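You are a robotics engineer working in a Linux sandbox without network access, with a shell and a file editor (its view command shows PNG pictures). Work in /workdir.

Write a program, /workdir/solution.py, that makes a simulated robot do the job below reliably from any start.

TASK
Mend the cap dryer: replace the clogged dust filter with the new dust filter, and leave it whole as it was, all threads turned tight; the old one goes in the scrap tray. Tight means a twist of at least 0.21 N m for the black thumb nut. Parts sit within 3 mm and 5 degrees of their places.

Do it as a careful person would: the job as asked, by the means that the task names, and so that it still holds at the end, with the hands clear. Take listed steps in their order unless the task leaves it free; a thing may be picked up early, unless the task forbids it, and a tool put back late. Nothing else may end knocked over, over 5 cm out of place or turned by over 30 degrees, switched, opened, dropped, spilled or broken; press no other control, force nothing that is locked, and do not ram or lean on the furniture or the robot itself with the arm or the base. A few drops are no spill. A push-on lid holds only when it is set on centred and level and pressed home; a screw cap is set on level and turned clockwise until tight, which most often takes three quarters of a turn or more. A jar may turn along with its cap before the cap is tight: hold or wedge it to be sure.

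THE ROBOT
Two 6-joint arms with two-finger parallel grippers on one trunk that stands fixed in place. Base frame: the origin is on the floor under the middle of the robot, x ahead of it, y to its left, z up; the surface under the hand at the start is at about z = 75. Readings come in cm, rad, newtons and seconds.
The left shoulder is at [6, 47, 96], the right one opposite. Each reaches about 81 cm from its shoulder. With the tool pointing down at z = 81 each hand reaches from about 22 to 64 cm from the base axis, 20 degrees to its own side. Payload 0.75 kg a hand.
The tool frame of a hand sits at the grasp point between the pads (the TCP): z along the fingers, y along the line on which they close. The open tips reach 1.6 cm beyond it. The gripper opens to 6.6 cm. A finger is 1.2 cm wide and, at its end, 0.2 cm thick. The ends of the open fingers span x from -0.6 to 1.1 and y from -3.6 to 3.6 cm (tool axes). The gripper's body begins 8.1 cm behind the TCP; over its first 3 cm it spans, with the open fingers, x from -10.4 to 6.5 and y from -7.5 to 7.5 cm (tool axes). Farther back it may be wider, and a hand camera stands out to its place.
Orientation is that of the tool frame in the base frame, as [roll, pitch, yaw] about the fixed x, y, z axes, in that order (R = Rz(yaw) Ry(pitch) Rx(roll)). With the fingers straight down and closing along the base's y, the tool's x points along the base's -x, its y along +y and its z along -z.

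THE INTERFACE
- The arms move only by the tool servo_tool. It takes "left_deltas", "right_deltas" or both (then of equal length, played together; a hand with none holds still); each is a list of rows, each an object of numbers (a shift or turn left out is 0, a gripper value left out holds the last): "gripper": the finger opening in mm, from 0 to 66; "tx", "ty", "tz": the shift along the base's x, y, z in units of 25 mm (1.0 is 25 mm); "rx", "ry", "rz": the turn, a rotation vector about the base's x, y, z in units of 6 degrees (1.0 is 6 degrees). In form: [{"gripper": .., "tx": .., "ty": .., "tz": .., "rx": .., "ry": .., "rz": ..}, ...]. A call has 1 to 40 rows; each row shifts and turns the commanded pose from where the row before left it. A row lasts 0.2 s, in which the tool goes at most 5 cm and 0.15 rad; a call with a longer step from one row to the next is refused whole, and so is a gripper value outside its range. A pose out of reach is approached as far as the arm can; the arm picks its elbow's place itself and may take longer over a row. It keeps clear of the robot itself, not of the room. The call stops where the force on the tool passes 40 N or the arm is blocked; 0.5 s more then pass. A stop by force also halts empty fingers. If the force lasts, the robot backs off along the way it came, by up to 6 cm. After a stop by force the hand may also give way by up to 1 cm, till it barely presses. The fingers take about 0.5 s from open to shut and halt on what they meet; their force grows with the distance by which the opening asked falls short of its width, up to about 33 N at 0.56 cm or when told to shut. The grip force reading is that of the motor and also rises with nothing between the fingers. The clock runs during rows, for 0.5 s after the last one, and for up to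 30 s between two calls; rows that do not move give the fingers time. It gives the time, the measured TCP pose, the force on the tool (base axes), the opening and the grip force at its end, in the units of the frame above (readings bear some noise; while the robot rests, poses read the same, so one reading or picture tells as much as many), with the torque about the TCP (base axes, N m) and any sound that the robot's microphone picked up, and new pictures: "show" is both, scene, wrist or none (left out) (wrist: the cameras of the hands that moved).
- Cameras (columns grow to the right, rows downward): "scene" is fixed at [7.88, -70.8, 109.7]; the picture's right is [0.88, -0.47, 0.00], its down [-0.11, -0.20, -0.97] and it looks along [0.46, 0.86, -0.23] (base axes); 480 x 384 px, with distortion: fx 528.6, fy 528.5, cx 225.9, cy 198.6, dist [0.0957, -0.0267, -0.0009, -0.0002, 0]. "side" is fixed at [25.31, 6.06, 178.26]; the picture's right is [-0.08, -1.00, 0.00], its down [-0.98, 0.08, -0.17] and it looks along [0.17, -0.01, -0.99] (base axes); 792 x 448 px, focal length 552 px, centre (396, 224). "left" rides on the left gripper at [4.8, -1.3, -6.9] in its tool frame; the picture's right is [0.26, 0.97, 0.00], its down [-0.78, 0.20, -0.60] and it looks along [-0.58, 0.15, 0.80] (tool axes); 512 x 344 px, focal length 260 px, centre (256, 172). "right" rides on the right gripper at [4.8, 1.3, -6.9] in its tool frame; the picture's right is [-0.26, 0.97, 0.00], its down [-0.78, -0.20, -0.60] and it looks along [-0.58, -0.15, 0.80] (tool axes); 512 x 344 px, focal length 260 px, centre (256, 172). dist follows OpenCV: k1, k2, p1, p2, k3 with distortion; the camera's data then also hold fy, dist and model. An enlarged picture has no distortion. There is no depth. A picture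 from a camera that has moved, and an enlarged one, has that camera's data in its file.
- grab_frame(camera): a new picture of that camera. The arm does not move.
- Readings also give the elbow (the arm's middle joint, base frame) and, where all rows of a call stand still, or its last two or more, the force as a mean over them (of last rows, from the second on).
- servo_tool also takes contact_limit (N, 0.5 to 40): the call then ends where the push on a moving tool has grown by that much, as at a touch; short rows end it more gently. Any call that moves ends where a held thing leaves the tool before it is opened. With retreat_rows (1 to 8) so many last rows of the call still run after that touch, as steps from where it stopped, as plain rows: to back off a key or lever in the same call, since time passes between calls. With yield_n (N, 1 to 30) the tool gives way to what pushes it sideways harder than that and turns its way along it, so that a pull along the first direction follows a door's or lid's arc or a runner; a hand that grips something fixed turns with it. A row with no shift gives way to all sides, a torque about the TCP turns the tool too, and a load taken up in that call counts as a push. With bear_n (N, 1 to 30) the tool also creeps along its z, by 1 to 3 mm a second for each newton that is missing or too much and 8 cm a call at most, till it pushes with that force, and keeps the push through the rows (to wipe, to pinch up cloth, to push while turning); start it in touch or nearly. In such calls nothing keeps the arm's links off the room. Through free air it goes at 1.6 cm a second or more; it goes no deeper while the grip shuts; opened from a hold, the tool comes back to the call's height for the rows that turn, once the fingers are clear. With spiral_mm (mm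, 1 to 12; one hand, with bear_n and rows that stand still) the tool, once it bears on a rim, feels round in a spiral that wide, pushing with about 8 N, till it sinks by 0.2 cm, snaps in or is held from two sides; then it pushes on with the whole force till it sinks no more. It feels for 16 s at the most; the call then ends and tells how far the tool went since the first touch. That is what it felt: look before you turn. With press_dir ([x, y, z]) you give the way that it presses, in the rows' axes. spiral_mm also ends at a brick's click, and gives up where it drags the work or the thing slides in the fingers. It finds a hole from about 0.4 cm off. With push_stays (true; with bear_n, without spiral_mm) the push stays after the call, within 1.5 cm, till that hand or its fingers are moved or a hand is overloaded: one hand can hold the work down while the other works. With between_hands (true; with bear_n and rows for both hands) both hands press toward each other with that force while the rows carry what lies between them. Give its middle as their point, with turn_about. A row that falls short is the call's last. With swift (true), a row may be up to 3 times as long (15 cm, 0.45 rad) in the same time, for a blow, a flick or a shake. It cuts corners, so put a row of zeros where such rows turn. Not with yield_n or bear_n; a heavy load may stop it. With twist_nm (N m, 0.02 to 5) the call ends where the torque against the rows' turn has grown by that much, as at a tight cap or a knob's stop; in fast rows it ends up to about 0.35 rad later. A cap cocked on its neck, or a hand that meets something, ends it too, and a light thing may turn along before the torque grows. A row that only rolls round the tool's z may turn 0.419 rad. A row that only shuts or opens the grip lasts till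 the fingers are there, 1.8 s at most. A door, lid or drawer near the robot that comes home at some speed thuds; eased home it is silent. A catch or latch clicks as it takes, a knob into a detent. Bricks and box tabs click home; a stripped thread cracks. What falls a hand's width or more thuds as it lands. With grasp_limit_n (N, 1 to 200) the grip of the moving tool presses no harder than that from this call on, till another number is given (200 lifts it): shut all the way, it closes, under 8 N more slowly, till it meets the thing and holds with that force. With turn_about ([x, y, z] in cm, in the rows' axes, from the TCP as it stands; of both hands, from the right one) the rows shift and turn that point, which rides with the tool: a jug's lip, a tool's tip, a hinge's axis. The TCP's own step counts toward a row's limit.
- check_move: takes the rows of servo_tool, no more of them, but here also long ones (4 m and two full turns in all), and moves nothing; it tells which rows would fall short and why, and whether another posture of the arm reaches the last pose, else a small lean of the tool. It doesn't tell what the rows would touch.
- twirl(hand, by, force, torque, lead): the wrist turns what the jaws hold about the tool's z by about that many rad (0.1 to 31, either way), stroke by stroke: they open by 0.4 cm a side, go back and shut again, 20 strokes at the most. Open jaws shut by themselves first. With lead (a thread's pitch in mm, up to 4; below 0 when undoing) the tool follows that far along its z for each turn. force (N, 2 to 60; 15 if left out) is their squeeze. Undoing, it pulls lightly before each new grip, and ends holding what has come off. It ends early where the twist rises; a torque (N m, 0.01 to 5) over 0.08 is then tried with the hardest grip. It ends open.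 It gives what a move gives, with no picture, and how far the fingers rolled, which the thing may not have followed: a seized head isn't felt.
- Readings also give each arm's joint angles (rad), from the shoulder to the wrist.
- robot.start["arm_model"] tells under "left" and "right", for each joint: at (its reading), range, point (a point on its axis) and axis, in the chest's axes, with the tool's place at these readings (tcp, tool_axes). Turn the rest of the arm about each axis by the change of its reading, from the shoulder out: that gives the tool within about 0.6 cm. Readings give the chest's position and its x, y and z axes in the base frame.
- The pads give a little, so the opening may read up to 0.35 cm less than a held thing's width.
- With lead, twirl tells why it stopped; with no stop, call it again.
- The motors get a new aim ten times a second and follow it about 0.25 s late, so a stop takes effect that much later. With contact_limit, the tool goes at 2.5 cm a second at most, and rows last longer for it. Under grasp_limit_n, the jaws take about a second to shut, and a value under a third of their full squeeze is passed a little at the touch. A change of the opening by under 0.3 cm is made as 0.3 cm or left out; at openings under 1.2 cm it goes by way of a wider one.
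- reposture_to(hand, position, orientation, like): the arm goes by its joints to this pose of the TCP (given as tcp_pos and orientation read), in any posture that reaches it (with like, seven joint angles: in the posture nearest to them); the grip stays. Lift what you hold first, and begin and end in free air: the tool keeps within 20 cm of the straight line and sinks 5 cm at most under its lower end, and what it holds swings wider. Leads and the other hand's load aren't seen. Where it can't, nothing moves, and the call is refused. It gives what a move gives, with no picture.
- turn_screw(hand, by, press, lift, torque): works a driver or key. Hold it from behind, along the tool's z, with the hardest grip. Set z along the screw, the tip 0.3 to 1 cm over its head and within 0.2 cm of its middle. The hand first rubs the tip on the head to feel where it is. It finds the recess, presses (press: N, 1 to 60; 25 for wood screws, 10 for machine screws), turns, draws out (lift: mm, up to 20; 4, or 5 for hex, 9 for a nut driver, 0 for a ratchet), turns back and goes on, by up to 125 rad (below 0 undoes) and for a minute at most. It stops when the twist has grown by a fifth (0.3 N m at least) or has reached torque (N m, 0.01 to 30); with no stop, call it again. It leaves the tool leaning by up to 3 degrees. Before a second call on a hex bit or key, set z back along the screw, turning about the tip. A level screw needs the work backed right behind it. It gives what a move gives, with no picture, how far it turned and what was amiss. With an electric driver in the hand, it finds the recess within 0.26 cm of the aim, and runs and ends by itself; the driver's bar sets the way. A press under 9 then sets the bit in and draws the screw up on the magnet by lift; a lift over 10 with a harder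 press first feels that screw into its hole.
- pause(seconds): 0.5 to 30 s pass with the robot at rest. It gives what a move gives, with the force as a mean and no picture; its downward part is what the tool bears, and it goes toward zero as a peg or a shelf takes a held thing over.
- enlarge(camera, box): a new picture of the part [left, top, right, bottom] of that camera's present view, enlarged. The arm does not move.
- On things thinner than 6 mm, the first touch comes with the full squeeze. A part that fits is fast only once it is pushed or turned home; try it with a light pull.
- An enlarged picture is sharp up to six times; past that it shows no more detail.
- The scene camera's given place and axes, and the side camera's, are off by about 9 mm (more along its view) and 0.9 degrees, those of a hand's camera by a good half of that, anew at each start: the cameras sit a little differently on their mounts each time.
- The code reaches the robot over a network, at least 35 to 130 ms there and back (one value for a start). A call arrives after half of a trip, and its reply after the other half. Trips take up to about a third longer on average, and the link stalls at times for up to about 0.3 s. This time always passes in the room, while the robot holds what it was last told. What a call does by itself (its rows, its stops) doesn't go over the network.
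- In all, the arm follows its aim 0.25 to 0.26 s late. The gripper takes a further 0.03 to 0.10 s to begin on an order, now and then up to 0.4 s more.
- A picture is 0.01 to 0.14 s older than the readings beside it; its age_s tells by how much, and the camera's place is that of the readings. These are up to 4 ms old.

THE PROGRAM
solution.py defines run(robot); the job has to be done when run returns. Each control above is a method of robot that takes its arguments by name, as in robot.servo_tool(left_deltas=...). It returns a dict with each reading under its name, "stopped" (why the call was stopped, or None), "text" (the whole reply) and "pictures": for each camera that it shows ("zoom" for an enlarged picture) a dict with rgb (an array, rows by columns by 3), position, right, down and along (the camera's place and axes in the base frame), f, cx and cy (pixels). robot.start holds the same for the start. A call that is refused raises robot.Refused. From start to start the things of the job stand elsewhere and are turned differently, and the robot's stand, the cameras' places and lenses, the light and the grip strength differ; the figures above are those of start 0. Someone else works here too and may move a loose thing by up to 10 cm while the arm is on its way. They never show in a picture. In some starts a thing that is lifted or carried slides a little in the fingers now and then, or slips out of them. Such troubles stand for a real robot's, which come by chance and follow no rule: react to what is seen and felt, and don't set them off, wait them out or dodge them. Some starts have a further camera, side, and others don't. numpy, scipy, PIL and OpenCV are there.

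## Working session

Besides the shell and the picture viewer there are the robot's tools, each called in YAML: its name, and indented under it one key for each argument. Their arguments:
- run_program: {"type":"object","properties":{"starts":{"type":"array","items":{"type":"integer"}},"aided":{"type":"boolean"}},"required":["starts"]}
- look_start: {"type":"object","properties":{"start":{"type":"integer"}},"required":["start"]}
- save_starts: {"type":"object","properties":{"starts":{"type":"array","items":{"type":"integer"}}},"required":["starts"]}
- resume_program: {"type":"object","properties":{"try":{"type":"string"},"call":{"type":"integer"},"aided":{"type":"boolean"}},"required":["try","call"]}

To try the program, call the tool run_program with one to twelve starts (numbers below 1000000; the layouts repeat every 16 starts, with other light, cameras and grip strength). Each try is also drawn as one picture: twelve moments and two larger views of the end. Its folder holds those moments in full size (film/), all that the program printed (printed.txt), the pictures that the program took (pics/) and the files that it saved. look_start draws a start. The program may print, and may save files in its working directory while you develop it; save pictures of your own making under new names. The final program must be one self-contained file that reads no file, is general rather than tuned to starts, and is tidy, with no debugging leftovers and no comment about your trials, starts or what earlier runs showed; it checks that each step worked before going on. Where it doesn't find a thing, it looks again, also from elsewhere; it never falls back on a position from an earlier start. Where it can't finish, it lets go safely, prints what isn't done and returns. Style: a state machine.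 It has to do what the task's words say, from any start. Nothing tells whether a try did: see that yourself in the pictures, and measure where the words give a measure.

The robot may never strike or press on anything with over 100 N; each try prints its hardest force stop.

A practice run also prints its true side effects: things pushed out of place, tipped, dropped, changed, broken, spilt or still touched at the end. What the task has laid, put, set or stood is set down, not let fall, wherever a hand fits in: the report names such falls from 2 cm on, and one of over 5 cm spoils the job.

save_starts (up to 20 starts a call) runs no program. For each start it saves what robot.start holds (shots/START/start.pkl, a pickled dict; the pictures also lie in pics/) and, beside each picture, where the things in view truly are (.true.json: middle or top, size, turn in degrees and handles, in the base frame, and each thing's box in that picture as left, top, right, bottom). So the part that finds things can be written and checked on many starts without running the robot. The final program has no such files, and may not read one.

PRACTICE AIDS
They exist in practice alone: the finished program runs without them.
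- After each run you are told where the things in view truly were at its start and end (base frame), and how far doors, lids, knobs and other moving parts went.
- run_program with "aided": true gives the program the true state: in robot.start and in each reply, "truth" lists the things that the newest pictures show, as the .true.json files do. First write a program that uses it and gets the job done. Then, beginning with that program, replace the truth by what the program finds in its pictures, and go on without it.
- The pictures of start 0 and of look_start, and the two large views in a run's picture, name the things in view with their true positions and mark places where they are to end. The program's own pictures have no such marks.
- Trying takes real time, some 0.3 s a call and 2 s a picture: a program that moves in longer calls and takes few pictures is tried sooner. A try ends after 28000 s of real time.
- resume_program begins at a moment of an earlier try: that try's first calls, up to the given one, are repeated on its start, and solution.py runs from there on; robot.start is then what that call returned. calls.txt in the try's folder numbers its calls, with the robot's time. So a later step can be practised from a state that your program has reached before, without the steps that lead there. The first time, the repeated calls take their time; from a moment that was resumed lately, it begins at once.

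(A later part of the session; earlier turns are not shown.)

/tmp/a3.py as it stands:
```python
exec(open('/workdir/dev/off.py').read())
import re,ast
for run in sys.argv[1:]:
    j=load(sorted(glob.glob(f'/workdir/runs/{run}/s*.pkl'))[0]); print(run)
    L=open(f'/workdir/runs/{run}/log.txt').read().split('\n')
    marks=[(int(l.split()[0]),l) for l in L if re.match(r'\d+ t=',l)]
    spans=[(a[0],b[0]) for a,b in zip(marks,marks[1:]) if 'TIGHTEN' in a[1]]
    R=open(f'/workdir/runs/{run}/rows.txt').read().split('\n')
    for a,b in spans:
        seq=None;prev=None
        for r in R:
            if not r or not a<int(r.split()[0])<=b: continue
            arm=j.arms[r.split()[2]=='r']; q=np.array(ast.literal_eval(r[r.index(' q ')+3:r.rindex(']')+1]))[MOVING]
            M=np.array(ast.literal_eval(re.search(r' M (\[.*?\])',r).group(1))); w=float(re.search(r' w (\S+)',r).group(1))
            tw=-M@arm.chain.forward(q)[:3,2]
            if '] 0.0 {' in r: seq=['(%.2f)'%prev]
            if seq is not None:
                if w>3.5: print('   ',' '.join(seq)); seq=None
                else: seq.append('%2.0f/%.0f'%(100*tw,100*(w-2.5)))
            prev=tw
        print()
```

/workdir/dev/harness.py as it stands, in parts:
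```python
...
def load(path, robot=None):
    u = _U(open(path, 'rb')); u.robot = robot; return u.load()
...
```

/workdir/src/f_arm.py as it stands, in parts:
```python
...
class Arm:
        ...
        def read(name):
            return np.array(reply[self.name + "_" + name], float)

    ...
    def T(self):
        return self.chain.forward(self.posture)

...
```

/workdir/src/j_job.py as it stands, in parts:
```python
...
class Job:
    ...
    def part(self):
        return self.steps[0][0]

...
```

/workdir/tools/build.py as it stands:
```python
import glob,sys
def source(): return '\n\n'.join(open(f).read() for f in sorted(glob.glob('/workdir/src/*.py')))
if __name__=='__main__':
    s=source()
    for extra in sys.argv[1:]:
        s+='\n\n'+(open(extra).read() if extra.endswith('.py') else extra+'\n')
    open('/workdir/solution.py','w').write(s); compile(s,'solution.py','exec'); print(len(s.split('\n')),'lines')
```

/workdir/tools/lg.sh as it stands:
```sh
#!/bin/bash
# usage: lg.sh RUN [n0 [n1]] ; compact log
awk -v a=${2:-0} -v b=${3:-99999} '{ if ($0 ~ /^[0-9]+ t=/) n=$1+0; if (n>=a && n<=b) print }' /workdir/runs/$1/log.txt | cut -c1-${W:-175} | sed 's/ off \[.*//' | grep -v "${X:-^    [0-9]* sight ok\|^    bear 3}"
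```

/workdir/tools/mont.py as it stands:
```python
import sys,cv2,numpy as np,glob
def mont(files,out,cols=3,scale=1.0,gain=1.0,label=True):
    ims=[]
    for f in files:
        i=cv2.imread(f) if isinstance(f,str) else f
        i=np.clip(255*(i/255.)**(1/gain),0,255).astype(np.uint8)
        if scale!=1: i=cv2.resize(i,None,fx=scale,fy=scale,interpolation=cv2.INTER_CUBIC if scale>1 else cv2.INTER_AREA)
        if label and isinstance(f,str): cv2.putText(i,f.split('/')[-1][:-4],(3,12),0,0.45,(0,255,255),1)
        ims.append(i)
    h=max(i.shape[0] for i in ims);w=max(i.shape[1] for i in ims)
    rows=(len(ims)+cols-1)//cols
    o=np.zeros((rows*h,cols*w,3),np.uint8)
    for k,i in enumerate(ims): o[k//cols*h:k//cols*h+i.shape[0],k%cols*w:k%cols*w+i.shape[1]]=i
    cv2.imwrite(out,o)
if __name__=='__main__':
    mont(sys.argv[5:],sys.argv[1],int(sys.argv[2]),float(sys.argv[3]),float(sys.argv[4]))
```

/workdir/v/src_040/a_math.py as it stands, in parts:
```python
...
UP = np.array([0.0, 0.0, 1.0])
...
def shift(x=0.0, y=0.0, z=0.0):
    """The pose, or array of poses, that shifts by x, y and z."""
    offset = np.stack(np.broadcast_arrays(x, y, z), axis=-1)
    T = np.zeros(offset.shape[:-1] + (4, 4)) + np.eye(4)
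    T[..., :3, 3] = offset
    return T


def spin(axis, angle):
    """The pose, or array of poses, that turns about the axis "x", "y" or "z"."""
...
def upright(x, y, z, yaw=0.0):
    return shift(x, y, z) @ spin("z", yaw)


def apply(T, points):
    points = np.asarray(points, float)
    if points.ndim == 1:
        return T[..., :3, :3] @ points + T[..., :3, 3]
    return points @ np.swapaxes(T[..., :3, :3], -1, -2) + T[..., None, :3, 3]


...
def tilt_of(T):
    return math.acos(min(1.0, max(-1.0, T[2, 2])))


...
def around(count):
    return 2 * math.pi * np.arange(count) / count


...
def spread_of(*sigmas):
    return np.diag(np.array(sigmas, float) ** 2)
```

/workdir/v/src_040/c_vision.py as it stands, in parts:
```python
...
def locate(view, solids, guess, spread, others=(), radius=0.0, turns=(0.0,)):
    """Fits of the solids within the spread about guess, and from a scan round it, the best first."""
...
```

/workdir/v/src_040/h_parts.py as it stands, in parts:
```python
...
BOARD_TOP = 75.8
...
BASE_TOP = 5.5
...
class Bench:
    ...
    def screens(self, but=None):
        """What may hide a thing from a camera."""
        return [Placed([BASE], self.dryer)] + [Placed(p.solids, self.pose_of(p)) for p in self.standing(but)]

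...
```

```bash
cd /workdir; cat src/c_vision.py; sed -n 1,191p src/b_solids.py
```

```text
# ---------------------------------------------------------------- pictures, and fitting solids to their edges


class Camera:
    """A camera at the pose T (right, down, along), with the solids that screen its view."""

    def __init__(self, picture, T, screens=()):
        self.f, self.centre = float(picture["f"]), np.array([picture["cx"], picture["cy"]], float)
        self.size = np.array(picture["rgb"].shape[1::-1], float)
        self.T, self.screens = T, list(screens)

    @property
    def eye(self):
        return self.T[:3, 3]

    def project(self, points):
        local = (np.asarray(points, float) - self.eye) @ self.T[:3, :3]
        depth = np.maximum(local[..., 2:], 0.05)
        return self.f * local[..., :2] / depth + self.centre, depth[..., 0]

    def rays(self, pixels):
        pixels = np.asarray(pixels, float)
        local = np.concatenate([(pixels - self.centre) / self.f, np.ones(pixels.shape[:-1] + (1,))], axis=-1)
        return local @ self.T[:3, :3].T

    def on_level(self, pixels, z):
        rays = self.rays(pixels)
        return self.eye + rays * ((z - self.eye[2]) / np.minimum(rays[..., 2:], -1e-3))

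    def inside(self, pixels):
        return ((pixels > 3) & (pixels < self.size - 3)).all(axis=-1)

    def shows(self, points, others=()):
        pixels, depth = self.project(points)
        return self.inside(pixels) & (depth > 2) & ~hidden(list(others) + self.screens, self.eye, points, 0.1)

    def silhouette(self, thing, spacing=5.0):
        """Samples of the edges that the thing turns to the camera, about so many pixels apart."""
        rows = thing.outline(self.eye, spacing * max(norm(self.eye - thing.T[:3, 3]), 8.0) / self.f)
        return rows[~thing.hides(self.eye, rows[:, :3], -0.04)]

    def outline(self, thing, others=()):
        rows = self.silhouette(thing)
        return rows[self.shows(rows[:, :3], others)]

    def normals(self, rows):
        """Pixels of edge samples, and the edges' outward normals in the picture."""
        pixels = self.project(rows[:, :3])[0]
        along = unit(self.project(rows[:, :3] + 0.01 * rows[:, 3:6])[0] - pixels)
        across = np.c_[-along[:, 1], along[:, 0]]
        outward = self.project(rows[:, :3] + 0.01 * rows[:, 6:9])[0] - pixels
        return pixels, across * np.where((outward * across).sum(axis=1) < 0, -1, 1)[:, None]

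    def slopes(self, points, normals, pivot):
        """How the points' pixels move along their normals as the points shift and turn about the pivot."""
        pixels, depth = self.project(points)
        local = np.c_[self.f * normals, -((pixels - self.centre) * normals).sum(axis=1)] / depth[:, None]
        g = local @ self.T[:3, :3].T
        return np.c_[g, np.cross(points - pivot, g)]

    def expected_spread(self, thing, spread, others=()):
        """The covariance of the thing's twist that a picture from here would leave."""
        rows = self.outline(thing, others)
        J = self.slopes(rows[:, :3], self.normals(rows)[1], thing.T[:3, 3])
        return inv(inv(spread) + 0.1 * J.T @ J)


class View(Camera):
    """A camera with its picture: as lightness and two colour tones, and as a field of edges at twice their angle."""

    def __init__(self, picture, T, screens=()):
        super().__init__(picture, T, screens)
        self.rgb = picture["rgb"]
        r, g, b = cv2.split(np.sqrt(self.rgb.astype(np.float32) + 4))
        light = (r + g + b) / 3
        self.tones = cv2.merge([cv2.GaussianBlur(light, (0, 0), 0.7),
                                cv2.GaussianBlur(10 * (r - b) / light, (0, 0), 1.2),
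                                cv2.GaussianBlur(6 * (r + b - 2 * g) / light, (0, 0), 1.2)])
        smooth = cv2.GaussianBlur(self.tones, (0, 0), 1.0)
        gx, gy = cv2.Sobel(smooth, -1, 1, 0) / 4, cv2.Sobel(smooth, -1, 0, 1) / 4
        xx, xy, yy = (gx * gx).sum(-1), (gx * gy).sum(-1), (gy * gy).sum(-1)
        self.field = np.dstack([xx - yy, 2 * xy]) / (xx + yy + 0.3 ** 2)[..., None]

    def sample(self, pixels, image=None):
        return cv2.remap(self.tones if image is None else image, (pixels - 0.5).astype(np.float32), None,
                         cv2.INTER_LINEAR, borderMode=cv2.BORDER_REPLICATE)

    def nearest_edges(self, pixels, normals, reach, brighter_outside=False):
        """For each sample the offset of the likeliest edge within reach, and that edge's clarity (0 to 1)."""
        offsets = np.arange(-math.ceil(reach) - 1.5, math.ceil(reach) + 1.6, 0.5)
        line = pixels[:, None] + offsets[None, :, None] * normals[:, None]
        along = np.c_[-normals[:, 1], normals[:, 0]][:, None]
        left, middle, right = (self.sample(line + k * along) for k in (-1.5, 0, 1.5))
        tones = (left + middle + right) / 3
        offsets, change = offsets[3:-3], tones[:, 4:] - tones[:, :-4]
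        strength = np.maximum(change[..., 0], 0) if brighter_outside else np.linalg.norm(change, axis=-1)
        before, here, after = strength[:, :-2], strength[:, 1:-1], strength[:, 2:]
        slant = 0.6 * np.linalg.norm(right - left, axis=-1)[:, 3:-3]
        clarity = np.maximum(here ** 2 - slant ** 2, 0) / (here ** 2 + slant ** 2 + 0.45 ** 2)
        merit = np.where((here >= before) & (here > after), clarity, 0) * np.exp(-(offsets / reach) ** 2)
        k, best = np.arange(len(pixels)), merit.argmax(axis=1)
        a, b, c = before[k, best], here[k, best], after[k, best]
        found = offsets[best] + 0.25 * np.clip((a - c) / np.minimum(a - 2 * b + c, -1e-6), -2, 2)
        return found, np.where((merit[k, best] > 0) & (b > 0.2), clarity[k, best], 0.0)

    def agreement(self, points, normals):
        """How well each set of points lies on edges that have these normals."""
        pixels, (nx, ny) = self.project(points)[0], normals.T
        edges = self.sample(pixels, self.field)
        along = np.maximum(edges[..., 0] * (nx * nx - ny * ny) + edges[..., 1] * 2 * nx * ny, 0)
        return ((along - 0.2) * self.inside(pixels)).sum(axis=-1)


class Fit:
    """A fitted pose, with the share and number of edge samples that agree, and what they tell of its twist."""

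    def __init__(self, T, share=0.0, count=0, information=np.zeros((6, 6))):
        self.T, self.share, self.count, self.information = T, share, count, information

    @property
    def merit(self):
        return self.count * (self.share - 0.25)

    def holds(self, share=0.45, count=20):
        return self.share >= share and self.count >= count


def fit_step(measures, reach, offset, weight, T):
    """One robust least-squares step from T, given (slopes, misses, clarity) for each view."""
    J, miss, clarity = (np.concatenate(column) for column in zip(*measures))
    step = STILL
    for scale in (0.6, 0.4, 0.3, 0.25):
        w = clarity / (1 + ((miss - J @ step) / (scale * reach + 0.1)) ** 2) ** 2
        information = J.T @ (J * w[:, None])
        step = np.linalg.solve(information + weight, J.T @ (w * miss) + weight @ offset)
    agree = (np.abs(miss - J @ step) < 1.0) & (clarity > 0.2)
    return Fit(nudged(T, step), float(agree.mean()), int(agree.sum()), information)


def fit_edges(view, solids, start, prior, spread, others=(), reaches=(6, 4, 3, 2, 2)):
    """Fit the solids' pose to the view's edges; spread is the covariance of its twist about prior."""
    fit = Fit(start)
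    for reach in reaches:
        rows = view.outline(Placed(solids, fit.T), others)
        if not len(rows):
            return Fit(fit.T)
        pixels, normals = view.normals(rows)
        measure = (view.slopes(rows[:, :3], normals, fit.T[:3, 3]), *view.nearest_edges(pixels, normals, reach))
        fit = fit_step([measure], reach, twist_between(fit.T, prior), inv(spread), fit.T)
    return fit


def sketch(view, solids, T, others):
    """Unhidden edge samples of the solids, in the picture or not, and their normals."""
    rows = view.silhouette(Placed(solids, T), 7.0)
    rows = rows[~hidden(list(others) + view.screens, view.eye, rows[:, :3], 0.0)]
    return rows[:, :3], view.normals(rows)[1]


def scan(view, solids, guess, radius, turns=(0.0,), others=(), keep=4):
    """The poses, up to radius beside guess and turned by any of turns, whose outlines lie best on edges."""
    step = 2.5 * norm(view.eye - guess[:3, 3]) / view.f
    axis = step * np.arange(-int(radius / step), int(radius / step) + 1)
    moves = grid(axis, axis, [0.0])
    tiles = np.round(moves / 8) * 8
    score = np.zeros((len(turns), len(moves)))
    for tile in np.unique(tiles, axis=0):
        members = (tiles == tile).all(axis=1)
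        for k, turn in enumerate(turns):
            points, normals = sketch(view, solids, shift(*tile) @ guess @ spin("z", turn), others)
            if len(points):
                score[k, members] = view.agreement(points + (moves[members] - tile)[:, None], normals)
    best = score.max(axis=0)
    plane = best.reshape(len(axis), -1)
    peaks = np.flatnonzero(plane >= cv2.dilate(plane, np.ones((5, 5), np.uint8)))
    return [shift(*moves[k]) @ guess @ spin("z", turns[score[:, k].argmax()])
            for k in peaks[np.argsort(-best[peaks])[:keep]]]


def likely_poses(view, solids, guess, spread, others=(), keep=3):
    """Of many poses drawn from the spread about guess, those whose outlines lie best on edges."""
    points, normals = sketch(view, solids, guess, others)
    if not len(points):
        return []
    draws = np.random.default_rng(0).standard_normal((4000, 6)) @ np.linalg.cholesky(spread).T

    def scores(twists):
        moved = points + twists[:, None, :3] + np.cross(twists[:, None, 3:], points - guess[:3, 3])
        return view.agreement(moved, normals)

    twists = 1.3 * draws
    for scale in (0.4, 0.15):
        twists = (twists[np.argsort(-scores(twists))[:8], None] + scale * draws[:1600].reshape(8, -1, 6)).reshape(-1, 6)
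    merit = scores(twists).reshape(8, -1)
    best = twists.reshape(8, -1, 6)[np.arange(8), merit.argmax(axis=1)]
    return [nudged(guess, twist) for twist in best[np.argsort(-merit.max(axis=1))[:keep]]]


def locate(view, solids, guess, spread, others=(), radius=0.0, turns=(0.0,)):
    """Fits of the solids within the spread about guess, and from a scan round it, the best first."""
    fits = [fit_edges(view, solids, start, guess, spread, others)
            for start in [guess] + likely_poses(view, solids, guess, spread, others)]
    if radius:
        fits += [fit_edges(view, solids, start, start, spread, others)
                 for start in scan(view, solids, guess, radius, turns, others)]
    return sorted(fits, key=lambda fit: -fit.merit)


def find_patch(views, likeness, half, guess, radius, turns, others=()):
    """The level rectangle of that half size, near guess, that best covers what has the likeness (1, not -1).

    Gives its pose, and the mean likeness of what is seen of it.
    """
    step, reach = 0.4, radius + norm(half) + 3
    axis = np.arange(-round(reach / step), round(reach / step) + 1) * step
    points = apply(guess, grid(axis, axis, [0.0]))
    votes, seen = np.zeros((2, len(points)))
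    for view in views:
        shown = view.shows(points, others)
        pixels = view.project(points[shown])[0].astype(int)
        votes[shown] += likeness(view, view.tones[pixels[:, 1], pixels[:, 0]])
        seen += shown
    chart = np.c_[votes / np.maximum(seen, 1), seen > 0].reshape(len(axis), len(axis), 2)
    inner, outer = (tuple(2 * round(h / step) + 1 for h in half[::-1] + rim) for rim in (0.0, 2.0))
    away, best = np.hypot(axis[:, None], axis), (-np.inf,)
    for turn in turns:
        back = cv2.getRotationMatrix2D((len(axis) // 2,) * 2, -math.degrees(turn), 1.0)
        turned = cv2.warpAffine(chart, back, chart.shape[:2])
        within, wider = (cv2.boxFilter(turned, -1, size, normalize=False) for size in (inner, outer))
        spilt = (wider - within).sum(axis=-1) / 2
        score = np.where(away < radius, within[..., 0] - spilt - 3 * away, -np.inf)
        i, j = np.unravel_index(score.argmax(), score.shape)
        if score[i, j] > best[0]:
            cover = within[i, j, 0] / max(within[i, j, 1], 0.2 * np.prod(inner))
            best = (score[i, j], guess @ spin("z", turn) @ shift(axis[i], axis[j]), cover)
    return best[1:]
# ---------------------------------------------------------------- solids: their outlines, what they hide, how near they are


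def line_samples(a, b, outward, step):
    """Rows of point, tangent and outward direction along a straight edge."""
    a, b = np.asarray(a, float), np.asarray(b, float)
    n = max(1, int(norm(b - a) / step))
    points = a + ((np.arange(n) + 0.5) / n)[:, None] * (b - a)
    return np.hstack([points, np.tile(np.r_[unit(b - a), outward], (n, 1))])


def stack(rows):
    return np.vstack(rows) if rows else np.zeros((0, 9))


def carried(T, rows):
    return np.c_[apply(T, rows[:, :3]), rows[:, 3:6] @ T[:3, :3].T, rows[:, 6:] @ T[:3, :3].T]


def crosses_planes(normals, offsets, eye, points):
    """Whether the sight lines to the points pass through the convex region normals . x <= offsets."""
    room = offsets - normals @ eye
    rate = (points - eye) @ normals.T
    rate = np.where(np.abs(rate) < 1e-9, 1e-9, rate)
    reach = room / rate
    enter = np.where(rate < 0, reach, 0.0).max(axis=1)
    leave = np.where(rate > 0, reach, 1.0).min(axis=1)
    return np.maximum(enter, 0.0) < np.minimum(leave, 1.0)


def corner_distance(*beyond):
    """The signed distance from a solid, given how far a point lies beyond each pair of its faces."""
    return np.sqrt(sum(np.maximum(b, 0) ** 2 for b in beyond)) + np.minimum(np.maximum.reduce(beyond), 0)


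class Convex:
    """A convex region that only hides things."""

    def __init__(self, planes):
        planes = np.array(planes, float)
        self.normals, self.offsets = planes[:, :3], planes[:, 3]

    def hides(self, eye, points, grow):
        return crosses_planes(self.normals, self.offsets + grow, eye, points)


class Box:
    """An upright box with rounded edges; with top_only, just the edges of its top show."""

    def __init__(self, half_x, half_y, bottom, top, radius=0.0, x=0.0, y=0.0, top_only=False):
        self.middle = np.array([x, y, (bottom + top) / 2])
        self.half = np.array([half_x, half_y, (top - bottom) / 2])
        self.radius, self.top_only = radius, top_only

    def outline(self, eye, step):
        eye, core, rows, axes = eye - self.middle, self.half - self.radius, [], np.eye(3)
        for k, i, j in ((0, 1, 2), (1, 0, 2), (2, 0, 1)):
            for si, sj in ((-1, -1), (-1, 1), (1, -1), (1, 1)):
                if self.top_only and (k == 2 or sj < 0):
                    continue
                corner = self.middle + si * core[i] * axes[i] + sj * core[j] * axes[j]
                for a in self.grazing_angles(si * eye[i] - core[i], sj * eye[j] - core[j]):
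                    out = si * math.cos(a) * axes[i] + sj * math.sin(a) * axes[j]
                    at = corner + self.radius * out
                    rows.append(line_samples(at - core[k] * axes[k], at + core[k] * axes[k], out, step))
        return stack(rows)

    def grazing_angles(self, u, v):
        """Where round an edge the sight lines from (u, v) graze it."""
        if not self.radius:
            return [0.0] if v > 0 else [math.pi / 2] if u > 0 else []
        half = math.acos(min(1.0, self.radius / math.hypot(u, v)))
        return [a for a in (wrap(math.atan2(v, u) + s * half) for s in (-1, 1)) if 0 <= a <= math.pi / 2]

    def hides(self, eye, points, grow):
        half = self.half - 0.3 * self.radius + grow
        return crosses_planes(np.vstack([np.eye(3), -np.eye(3)]), np.r_[half, half],
                              eye - self.middle, points - self.middle)

    def distance(self, points):
        return corner_distance(*(np.abs(points[..., k] - self.middle[k]) - self.half[k] for k in range(3)))

    def skin(self):
        points = grid(*(span(-h, h, step) for h, step in zip(self.half, (1.7, 1.7, 3.0))))
        return self.middle + points[(np.abs(points) > self.half - 1e-6).any(axis=1)]


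class Ring:
    """A level circle that hides nothing; with near_only, just its near half shows."""

    def __init__(self, radius, z, x=0.0, near_only=False):
        self.radius, self.middle, self.near_only = radius, np.array([x, 0.0, z]), near_only

    def outline(self, eye, step):
        a = around(max(16, int(2 * math.pi * self.radius / step)))
        out = np.c_[np.cos(a), np.sin(a), 0 * a]
        rows = np.c_[self.middle + self.radius * out, np.cross(UP, out), out]
        return rows[out @ (eye - self.middle) >= self.radius] if self.near_only else rows

    def hides(self, eye, points, grow):
        return np.zeros(len(points), bool)


class Ribs:
    """So many round rods about the z axis, each through the (radius, z) corners."""

    def __init__(self, count, corners, radius):
        corners = apply(spin("z", around(count)), [(r, 0.0, z) for r, z in corners])
        self.starts, self.ways = corners[:, :-1].reshape(-1, 3), np.diff(corners, axis=1).reshape(-1, 3)
        self.radius = radius

    def outline(self, eye, step):
        count = math.ceil(np.linalg.norm(self.ways, axis=1).mean() / (2 * step))
        points = np.vstack([self.starts + (k + 0.5) / count * self.ways for k in range(count)])
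        along = np.tile(unit(self.ways), (count, 1))
        out = unit(np.cross(along, eye - points))
        return np.vstack([np.c_[points + side * self.radius * out, along, side * out] for side in (-1, 1)])

    def hides(self, eye, points, grow):
        depth, rays, starts = np.linalg.norm(points - eye, axis=1), unit(points - eye), self.starts - eye
        start_depth, way_depth = rays @ starts.T, rays @ self.ways.T
        a = (self.ways ** 2).sum(axis=1) - way_depth ** 2
        b = (starts * self.ways).sum(axis=1) - start_depth * way_depth
        share = np.clip(-b / np.maximum(a, 1e-9), 0, 1)
        apart = (starts ** 2).sum(axis=1) - start_depth ** 2 + share * (2 * b + share * a)
        nearer = start_depth + share * way_depth < depth[:, None] + self.radius
        return ((apart < (self.radius + grow) ** 2) & nearer).any(axis=1)


class Cylinder:
    """An upright cylinder; drawn names its edges that show: t(op), s(ides), b(ottom)."""

    def __init__(self, radius, bottom, top, x=0.0, drawn="tsb"):
        self.radius, self.bottom, self.top, self.x, self.drawn = radius, bottom, top, x, drawn

    def outline(self, eye, step):
        rows = [Ring(self.radius, z, self.x, key == "b").outline(eye, step)
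                for key, z in (("t", self.top), ("b", self.bottom)) if key in self.drawn]
        away = math.hypot(eye[0] - self.x, eye[1])
        if "s" in self.drawn and away > 1.1 * self.radius:
            for side in (-1, 1):
                a = math.atan2(eye[1], eye[0] - self.x) + side * math.acos(self.radius / away)
                out = np.array([math.cos(a), math.sin(a), 0.0])
                foot = self.radius * out + (self.x, 0, 0)
                rows.append(line_samples(foot + self.bottom * UP, foot + self.top * UP, out, step))
        return stack(rows)

    def hides(self, eye, points, grow):
        start, way = eye - (self.x, 0, 0), points - eye
        a = np.maximum((way[:, :2] ** 2).sum(axis=1), 1e-9)
        b = way[:, :2] @ start[:2]
        gap = b * b - a * (start[:2] @ start[:2] - (self.radius + grow) ** 2)
        root = np.sqrt(np.maximum(gap, 0))
        rise = np.where(np.abs(way[:, 2]) < 1e-9, 1e-9, way[:, 2])
        s0, s1 = (self.bottom - grow - start[2]) / rise, (self.top + grow - start[2]) / rise
        enter = np.maximum.reduce([(-b - root) / a, np.minimum(s0, s1), np.zeros(len(a))])
        leave = np.minimum.reduce([(-b + root) / a, np.maximum(s0, s1), np.ones(len(a))])
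        return (gap > 0) & (enter < leave)

    def distance(self, points):
        return corner_distance(np.hypot(points[..., 0] - self.x, points[..., 1]) - self.radius,
                               np.abs(points[..., 2] - (self.top + self.bottom) / 2) - (self.top - self.bottom) / 2)

    def skin(self):
        a, z = grid(around(max(8, int(4 * self.radius))), span(self.bottom, self.top, 4.0)).T
        return np.c_[self.x + self.radius * np.cos(a), self.radius * np.sin(a), z]


class Placed:
    """Solids at a pose, which together are a solid again."""

    def __init__(self, solids, T):
        self.solids, self.T, self.back = solids, T, inv(T)

    def outline(self, eye, step):
        return carried(self.T, stack([solid.outline(apply(self.back, eye), step) for solid in self.solids]))

    def hides(self, eye, points, grow):
        return hidden(self.solids, apply(self.back, eye), apply(self.back, points), grow)

    def distance(self, points):
        points = apply(self.back, points)
        return np.minimum.reduce([solid.distance(points) for solid in self.solids])


def hidden(solids, eye, points, grow):
    """Which points lie behind any of the solids."""
    mask = np.zeros(len(points), bool)
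    for solid in solids:
        mask |= solid.hides(eye, points, grow)
    return mask
```

```bash
cd /workdir; for f in runs/0[2-4]*/log.txt; do awk -v f=$f '/ t=[0-9]+ real/{st=$4" "$5" "$6" "$7} /left the tool/ && /! call/{print f, st, $3}' $f; done | head -40; W=170 tools/lg.sh 041_start116 490 530
```

```text
runs/029_start4/log.txt UNSCREW first thumb nut 136
runs/030_start3/log.txt UNSCREW second thumb nut 168
runs/030_start3/log.txt UNSCREW second thumb nut 171
runs/030_start3/log.txt UNSCREW second thumb nut 212
runs/030_start3/log.txt UNSCREW second thumb nut 215
runs/030_start3/log.txt UNSCREW second thumb nut 262
runs/030_start3/log.txt UNSCREW second thumb nut 309
runs/030_start4/log.txt UNSCREW first thumb nut 85
runs/030_start4/log.txt UNSCREW first thumb nut 148
runs/034_start3/log.txt UNSCREW second thumb nut 311
runs/034_start3/log.txt SCREW second thumb nut 878
runs/037_start17/log.txt RECOVER first thumb nut 196
runs/037_start27/log.txt DRAW_OFF first thumb nut 140
runs/038_start27/log.txt UNSCREW second thumb nut 255
runs/039_start54/log.txt DRAW_OFF first thumb nut 153
runs/039_start54/log.txt DRAW_OFF first thumb nut 192
runs/039_start74/log.txt SCREW second thumb nut 864
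runs/039_start74/log.txt SCREW first thumb nut 1017
493 t=1076 real=911 PLAN new dust filter 
494 t=1089 real=917 APPROACH new dust filter left -> DRYER lean 5
    497 find_loose 0.03/6 [-0.21 -0.12 -0.02] [-0. -0. -0.] at [28.97 32.47 75.78] tilt 0.0 0.7s
497 t=1094 real=921 RECOVER new dust filter !!!!!! the new dust filter isn't where it was
499 t=1097 real=922 SEARCH new dust filter 
    502 find_loose 0.00/0 [0. 0. 0.] [0. 0. 0.] at [24.2  -5.44 75.8 ] tilt 0.0 0.3s
    502 find_loose 0.50/2 [3.95 9.5  0.  ] [  0.   0. -21.] at [28.15  4.06 75.8 ] tilt 0.0 2.2s
    502 find_loose 0.85/303 [ 0.37 -0.54 -0.12] [-0.  -0.  -0.3] at [44.48 36.11 75.68] tilt 0.0 0.8s
    502 find_loose 0.95/139 [1.42 6.32 0.11] [ 0.1  0.  -0. ] at [30.6  38.9  75.91] tilt 0.1 0.8s
502 t=1101 real=933 CHOOSE new dust filter [([30.7, 39.2, 77.0], 157.0, 0), ([33.9, 11.0, 81.5], -104.0, 0)]
502 t=1101 real=933 LOOK_ROUND new dust filter 
    505 find_loose 0.89/140 [-0.09 -0.05  0.21] [-0.1 -0.1  0.1] at [24.11 -5.49 76.01] tilt 0.1 0.7s
    505 find_loose 0.00/0 [0. 0. 0.] [0. 0. 0.] at [44.48 36.11 75.8 ] tilt 0.0 0.5s
    505 find_loose 0.33/1 [-7.88 -8.4   0.  ] [-0.  -0.   7.4] at [36.6 27.7 75.8] tilt 0.0 1.0s
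505 t=1114 real=942 PLAN new dust filter 
505 t=1114 real=944 APPROACH new dust filter left -> DRYER lean 10
    509 find_loose 0.99/169 [0.1  0.1  0.16] [ 0.2  0.  -0. ] at [30.71 39.   75.96] tilt 0.2 0.6s
    512 find_loose 0.98/180 [ 0.   -0.01  0.15] [ 0.1  0.1 -0. ] at [30.71 38.99 75.95] tilt 0.1 0.6s
512 t=1130 real=953 GRASP new dust filter 
    516 find_loose 1.00/202 [-0.    0.02  0.14] [ 0.2 -0.  -0. ] at [30.71 39.01 75.94] tilt 0.2 0.5s
520 t=1138 real=957 LIFT new dust filter 
    524 inspect_hold 0.99/167 [ 0.25  0.05 -0.01] [ 0.1 -0.4  0. ] at [30.98 38.94 78.31] tilt 0.5 0.4s
524 t=1142 real=960 CARRY new dust filter 
527 t=1151 real=966 SEAT new dust filter 
    529 inspect_hold 0.95/161 [ 0.  0. -0.] [ 0.1 -0.  -0. ] at [34.01 10.76 89.12] tilt 0.2 0.4s
    533 inspect_hold 0.93/158 [-0. -0.  0.] [0. 0. 0.] at [33.84 10.87 88.15] tilt 0.3 0.4s
    steer [ 0.04 -0.13 -0.3 ] [-0.1  0.  -0.1] -> [ 0.03  0.01 -0.3 ] [ 0.2 -0.  -0.1] 1
    pressed [ 0.14 -0.16 -0.26] [-0.6 -0.4  0. ] part in dryer [-0.17 -0.18 11.54] F [ 2.2 -3.4  6.8] 4.5s
    bear 4.0 4 t: 1174.4
    pressed [-0.05  0.19 -5.17] [-0.  -0.2 -0.1] part in dryer [ 0.01 -0.09  6.36] F [-0.5  0.2  4.3] 10.8s
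    pressed [ 0.03  0.01 -0.82] [ 0.  -0.   0.2] part in dryer [ 0.03 -0.12  5.54] F [-1.6  1.1  7.4] 6.8s
```

```bash
cd /workdir; python3 /tmp/a2.py | tail -8; python3 /tmp/a3.py 041_start112 041_start115 041_start116; for r in 112 115 116 117; do grep -A4 LOOK_ROUND runs/041_start$r/log.txt | grep "find_loose" | cut -c1-110 | head -8; done
```

```text
040_start98 ['l8'] total 2160+23 in wrench 52 [0.22 0.34]
040_start98 ['r11', 'r14'] total 2160+16 in wrench 39 [0.31]
041_start112 ['l14'] total 2160+20 in wrench 71 [0.12 0.28 0.36]
041_start112 ['r14', 'r17', 'r17'] total 2160+31 in wrench 41 [0.18 0.32 0.43]
041_start115 ['r8', 'r8'] total 2160+26 in wrench 45 [0.16 0.39]
041_start115 ['r14'] total 2160+30 in wrench 50 [0.16 0.27 0.48]
041_start116 ['l8'] total 2160+20 in wrench 22 [0.42]
041_start116 ['l8'] total 2160+24 in wrench 17 [0.39]
041_start112
    (-0.03)  4/15 -0/15 13/12 11/12 10/10  3/10 15/10 15/10 12/10 10/10 15/10 16/10 19/10 24/10
    (0.01) -1/20  8/20 13/17 10/17 14/17 19/15 18/15 31/15 24/17 36/17 37/17 46/20
    (0.02) -5/17 13/15 11/10  0/5 14/2 27/0 39/0

    (-0.01) -8/25 10/25 11/23 17/23 15/23 11/20 13/20 13/17 21/17 22/17 27/15 28/15 27/15 40/15
    (0.08)  1/27 30/27 40/27 40/25 37/25 23/23  0/17 -1/10 12/5 17/2 30/0 40/0 46/0
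    (0.01) -1/27 34/27 45/27

041_start115
    (0.00)  4/8  9/8 10/8  7/8 11/8 19/8 14/8 12/8 17/8 17/8 21/8 27/8 31/8 34/8
    (0.01)  2/19 30/19 39/19 42/19

    (-0.04) -6/15  9/12  5/12 11/12  8/8 12/8 15/8 19/8 17/8 36/8 25/8 42/8
    (-0.02)  8/19 29/19 30/19 28/19 29/19 29/19 25/19 26/15 17/12 21/8  8/8 26/5 36/5 45/5
    (-0.06)  3/15 30/15 37/15 51/15

041_start116
    (-0.05)  6/15  5/15 13/15 13/12 16/12 24/12 23/12 20/12 45/12

    (0.01) -3/15 21/15 26/12 27/12 28/12 32/12 35/12 42/12

    518 find_loose 0.79/145 [-0.16  0.08 -0.03] [-0.1 -0.1  0.4] at [32.72 18.91 75.77] tilt 0.1 0.6s
    518 find_loose 0.87/27 [0.16 0.04 0.03] [-0.   0.1 -1.7] at [54.53 22.32 75.83] tilt 0.1 0.3s
    518 find_loose 0.87/27 [0.16 0.04 0.03] [-0.   0.1 -1.7] at [54.53 22.32 75.83] tilt 0.1 0.7s
    558 find_loose 0.83/134 [-0.05 -0.03  0.  ] [0.  0.2 0.3] at [32.68 18.89 75.8 ] tilt 0.2 0.5s
    558 find_loose 0.91/30 [0.09 0.12 0.04] [ 0.   0.1 -1.2] at [54.47 22.4  75.84] tilt 0.1 0.2s
    558 find_loose 0.91/30 [0.09 0.12 0.04] [ 0.   0.1 -1.2] at [54.47 22.4  75.84] tilt 0.1 0.6s
    598 find_loose 0.76/124 [-0.07 -0.06 -0.06] [0.  0.1 0.2] at [32.6  18.82 75.74] tilt 0.1 0.5s
    598 find_loose 0.85/52 [-0.    0.17 -0.02] [ 0.4  0.2 -1. ] at [54.38 22.45 75.78] tilt 0.4 0.3s
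    361 find_loose 0.89/144 [0.05 0.11 0.1 ] [-0.   0.5  0.3] at [ 32.21 -28.41  75.9 ] tilt 0.5 0.6s
    361 find_loose 0.00/0 [0. 0. 0.] [0. 0. 0.] at [47.13 11.32 75.8 ] tilt 0.0 0.4s
    361 find_loose 0.00/0 [0. 0. 0.] [0. 0. 0.] at [47.13 11.32 75.8 ] tilt 0.0 0.8s
    400 find_loose 0.89/142 [0.02 0.05 0.05] [-0.   0.3 -0.3] at [ 32.23 -28.35  75.85] tilt 0.3 0.7s
    400 find_loose 0.00/0 [0. 0. 0.] [0. 0. 0.] at [47.13 11.32 75.8 ] tilt 0.0 0.5s
    400 find_loose 0.00/0 [0. 0. 0.] [0. 0. 0.] at [47.13 11.32 75.8 ] tilt 0.0 0.9s
    440 find_loose 0.91/168 [0.09 0.03 0.09] [-0.1  0.1  0.1] at [ 32.32 -28.32  75.89] tilt 0.2 0.7s
    440 find_loose 0.89/31 [ 0.28 -0.28 -0.05] [ 0.1  0.4 -0.1] at [47.41 11.05 75.75] tilt 0.4 0.6s
    366 find_loose 0.90/145 [-0.04  0.15  0.13] [ 0.2 -0.7  0.5] at [24.56 -5.29 75.93] tilt 0.8 0.5s
    366 find_loose 0.00/0 [0. 0. 0.] [0. 0. 0.] at [44.11 36.64 75.8 ] tilt 0.0 0.3s
    366 find_loose 0.00/0 [0. 0. 0.] [0. 0. 0.] at [44.11 36.64 75.8 ] tilt 0.0 0.8s
    407 find_loose 0.95/183 [ 0.11 -0.2   0.25] [-0.5 -0.3  0.7] at [24.67 -5.49 76.05] tilt 0.6 0.7s
    407 find_loose 0.00/0 [0. 0. 0.] [0. 0. 0.] at [44.11 36.64 75.8 ] tilt 0.0 0.4s
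    407 find_loose 0.00/0 [0. 0. 0.] [0. 0. 0.] at [44.11 36.64 75.8 ] tilt 0.0 0.9s
    446 find_loose 0.88/143 [-0.07 -0.    0.21] [-0.3 -0.4  0.1] at [24.6  -5.49 76.01] tilt 0.5 0.7s
    446 find_loose 0.00/0 [0. 0. 0.] [0. 0. 0.] at [44.11 36.64 75.8 ] tilt 0.0 0.3s
    356 find_loose 0.86/140 [0.34 0.   0.11] [-0.4 -0.4  0.3] at [50.84 18.81 75.91] tilt 0.6 0.5s
    356 find_loose 0.76/148 [ 0.6  -0.21 -0.15] [-0.7 -0.9 -0.8] at [31.53 21.75 75.65] tilt 1.1 0.5s
    396 find_loose 0.87/146 [-0.15  0.09  0.11] [ 0.3 -0.2  0.6] at [50.69 18.9  75.91] tilt 0.4 0.6s
    396 find_loose 0.78/191 [-0.22 -0.14 -0.02] [-0.3 -0.4  0.6] at [31.3  21.61 75.78] tilt 0.5 0.7s
    435 find_loose 0.91/173 [ 0.01 -0.1   0.02] [-0.3 -0.1  0.1] at [50.71 18.8  75.82] tilt 0.3 0.6s
    435 find_loose 0.80/104 [ 0.02 -0.1  -0.09] [-0.5 -0.3 -0. ] at [31.32 21.51 75.71] tilt 0.6 0.5s
    483 find_loose 0.86/141 [-0.02  0.11  0.1 ] [0.3 0.1 0.2] at [50.69 18.92 75.9 ] tilt 0.3 0.7s
    483 find_loose 0.90/60 [0.   0.04 0.05] [0.2 0.1 0.4] at [31.32 21.55 75.85] tilt 0.2 0.4s
```

```bash
cd /workdir; cat > /tmp/b2.py <<'E'
exec(open('/workdir/dev/off.py').read())
run='041_start117'
ims=[]
for n in (709,715,719,722,725,728,733,737,740,747,751,756,761):
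    v,j=load(f'/workdir/runs/{run}/v{n:04d}.pkl'); part=j.part; b=j.bench
    guess=upright(46.0,11.0,BOARD_TOP+BASE_TOP,0)
    spread = spread_of(0.5, 0.5, 0.35, 0.03, 0.03, 0.1)
    t=time.process_time()
    fits=locate(v,part.solids,guess,spread,b.screens(part),3.5)
    f0=fits[0]; mid=shift(z=part.grip)
    loose=spread_of(0.4,0.4,0.3,0.12,0.12,0.1)
    tf=[locate(v,part.solids,f0.T@mid@spin('z',a)@spin('y',0.4)@spin('z',-a)@inv(mid)@shift(z=0.3),loose,b.screens(part))[0] for a in around(6)]
    f=max(tf,key=lambda f:f.merit)
    print(n,'level %.2f/%d'%(f0.share,f0.count),'tilted %.2f/%d'%(f.share,f.count),apply(f.T,0.7*UP),'tilt %.0f'%np.degrees(tilt_of(f.T)),f.T[:2,2],'%.1fs'%(time.process_time()-t))
E
python3 /tmp/b2.py
```

```text
709 level 0.54/39 tilted 0.92/65 [46.77 10.26 82.47] tilt 26 [ 0.3  -0.31] 2.0s
715 level 0.60/28 tilted 0.87/46 [46.83 10.3  82.3 ] tilt 26 [ 0.3  -0.32] 1.7s
719 level 0.53/21 tilted 0.89/40 [46.92 10.05 82.15] tilt 27 [ 0.29 -0.35] 1.6s
722 level 0.49/18 tilted 0.93/38 [47.05 10.18 82.08] tilt 28 [ 0.32 -0.33] 1.6s
725 level 0.56/20 tilted 0.83/34 [46.83 10.37 82.17] tilt 27 [ 0.27 -0.37] 1.8s
728 level 0.49/25 tilted 0.89/54 [46.86 10.24 82.36] tilt 28 [ 0.33 -0.33] 1.8s
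733 level 0.49/22 tilted 0.94/50 [46.8  10.23 82.31] tilt 28 [ 0.32 -0.33] 1.7s
737 level 0.68/28 tilted 0.89/40 [46.94 10.26 82.26] tilt 25 [ 0.28 -0.32] 1.7s
740 level 0.34/21 tilted 0.84/62 [46.79 10.32 82.33] tilt 28 [ 0.36 -0.3 ] 1.9s
747 level 0.76/39 tilted 0.94/49 [46.74 10.4  82.09] tilt 25 [ 0.29 -0.31] 1.7s
751 level 0.39/26 tilted 0.88/61 [46.77 10.19 82.39] tilt 28 [ 0.33 -0.32] 1.9s
756 level 0.79/42 tilted 0.95/53 [46.71 10.3  82.21] tilt 26 [ 0.29 -0.32] 1.8s
761 level 0.36/24 tilted 0.90/62 [46.77 10.19 82.38] tilt 28 [ 0.33 -0.32] 1.8s
```

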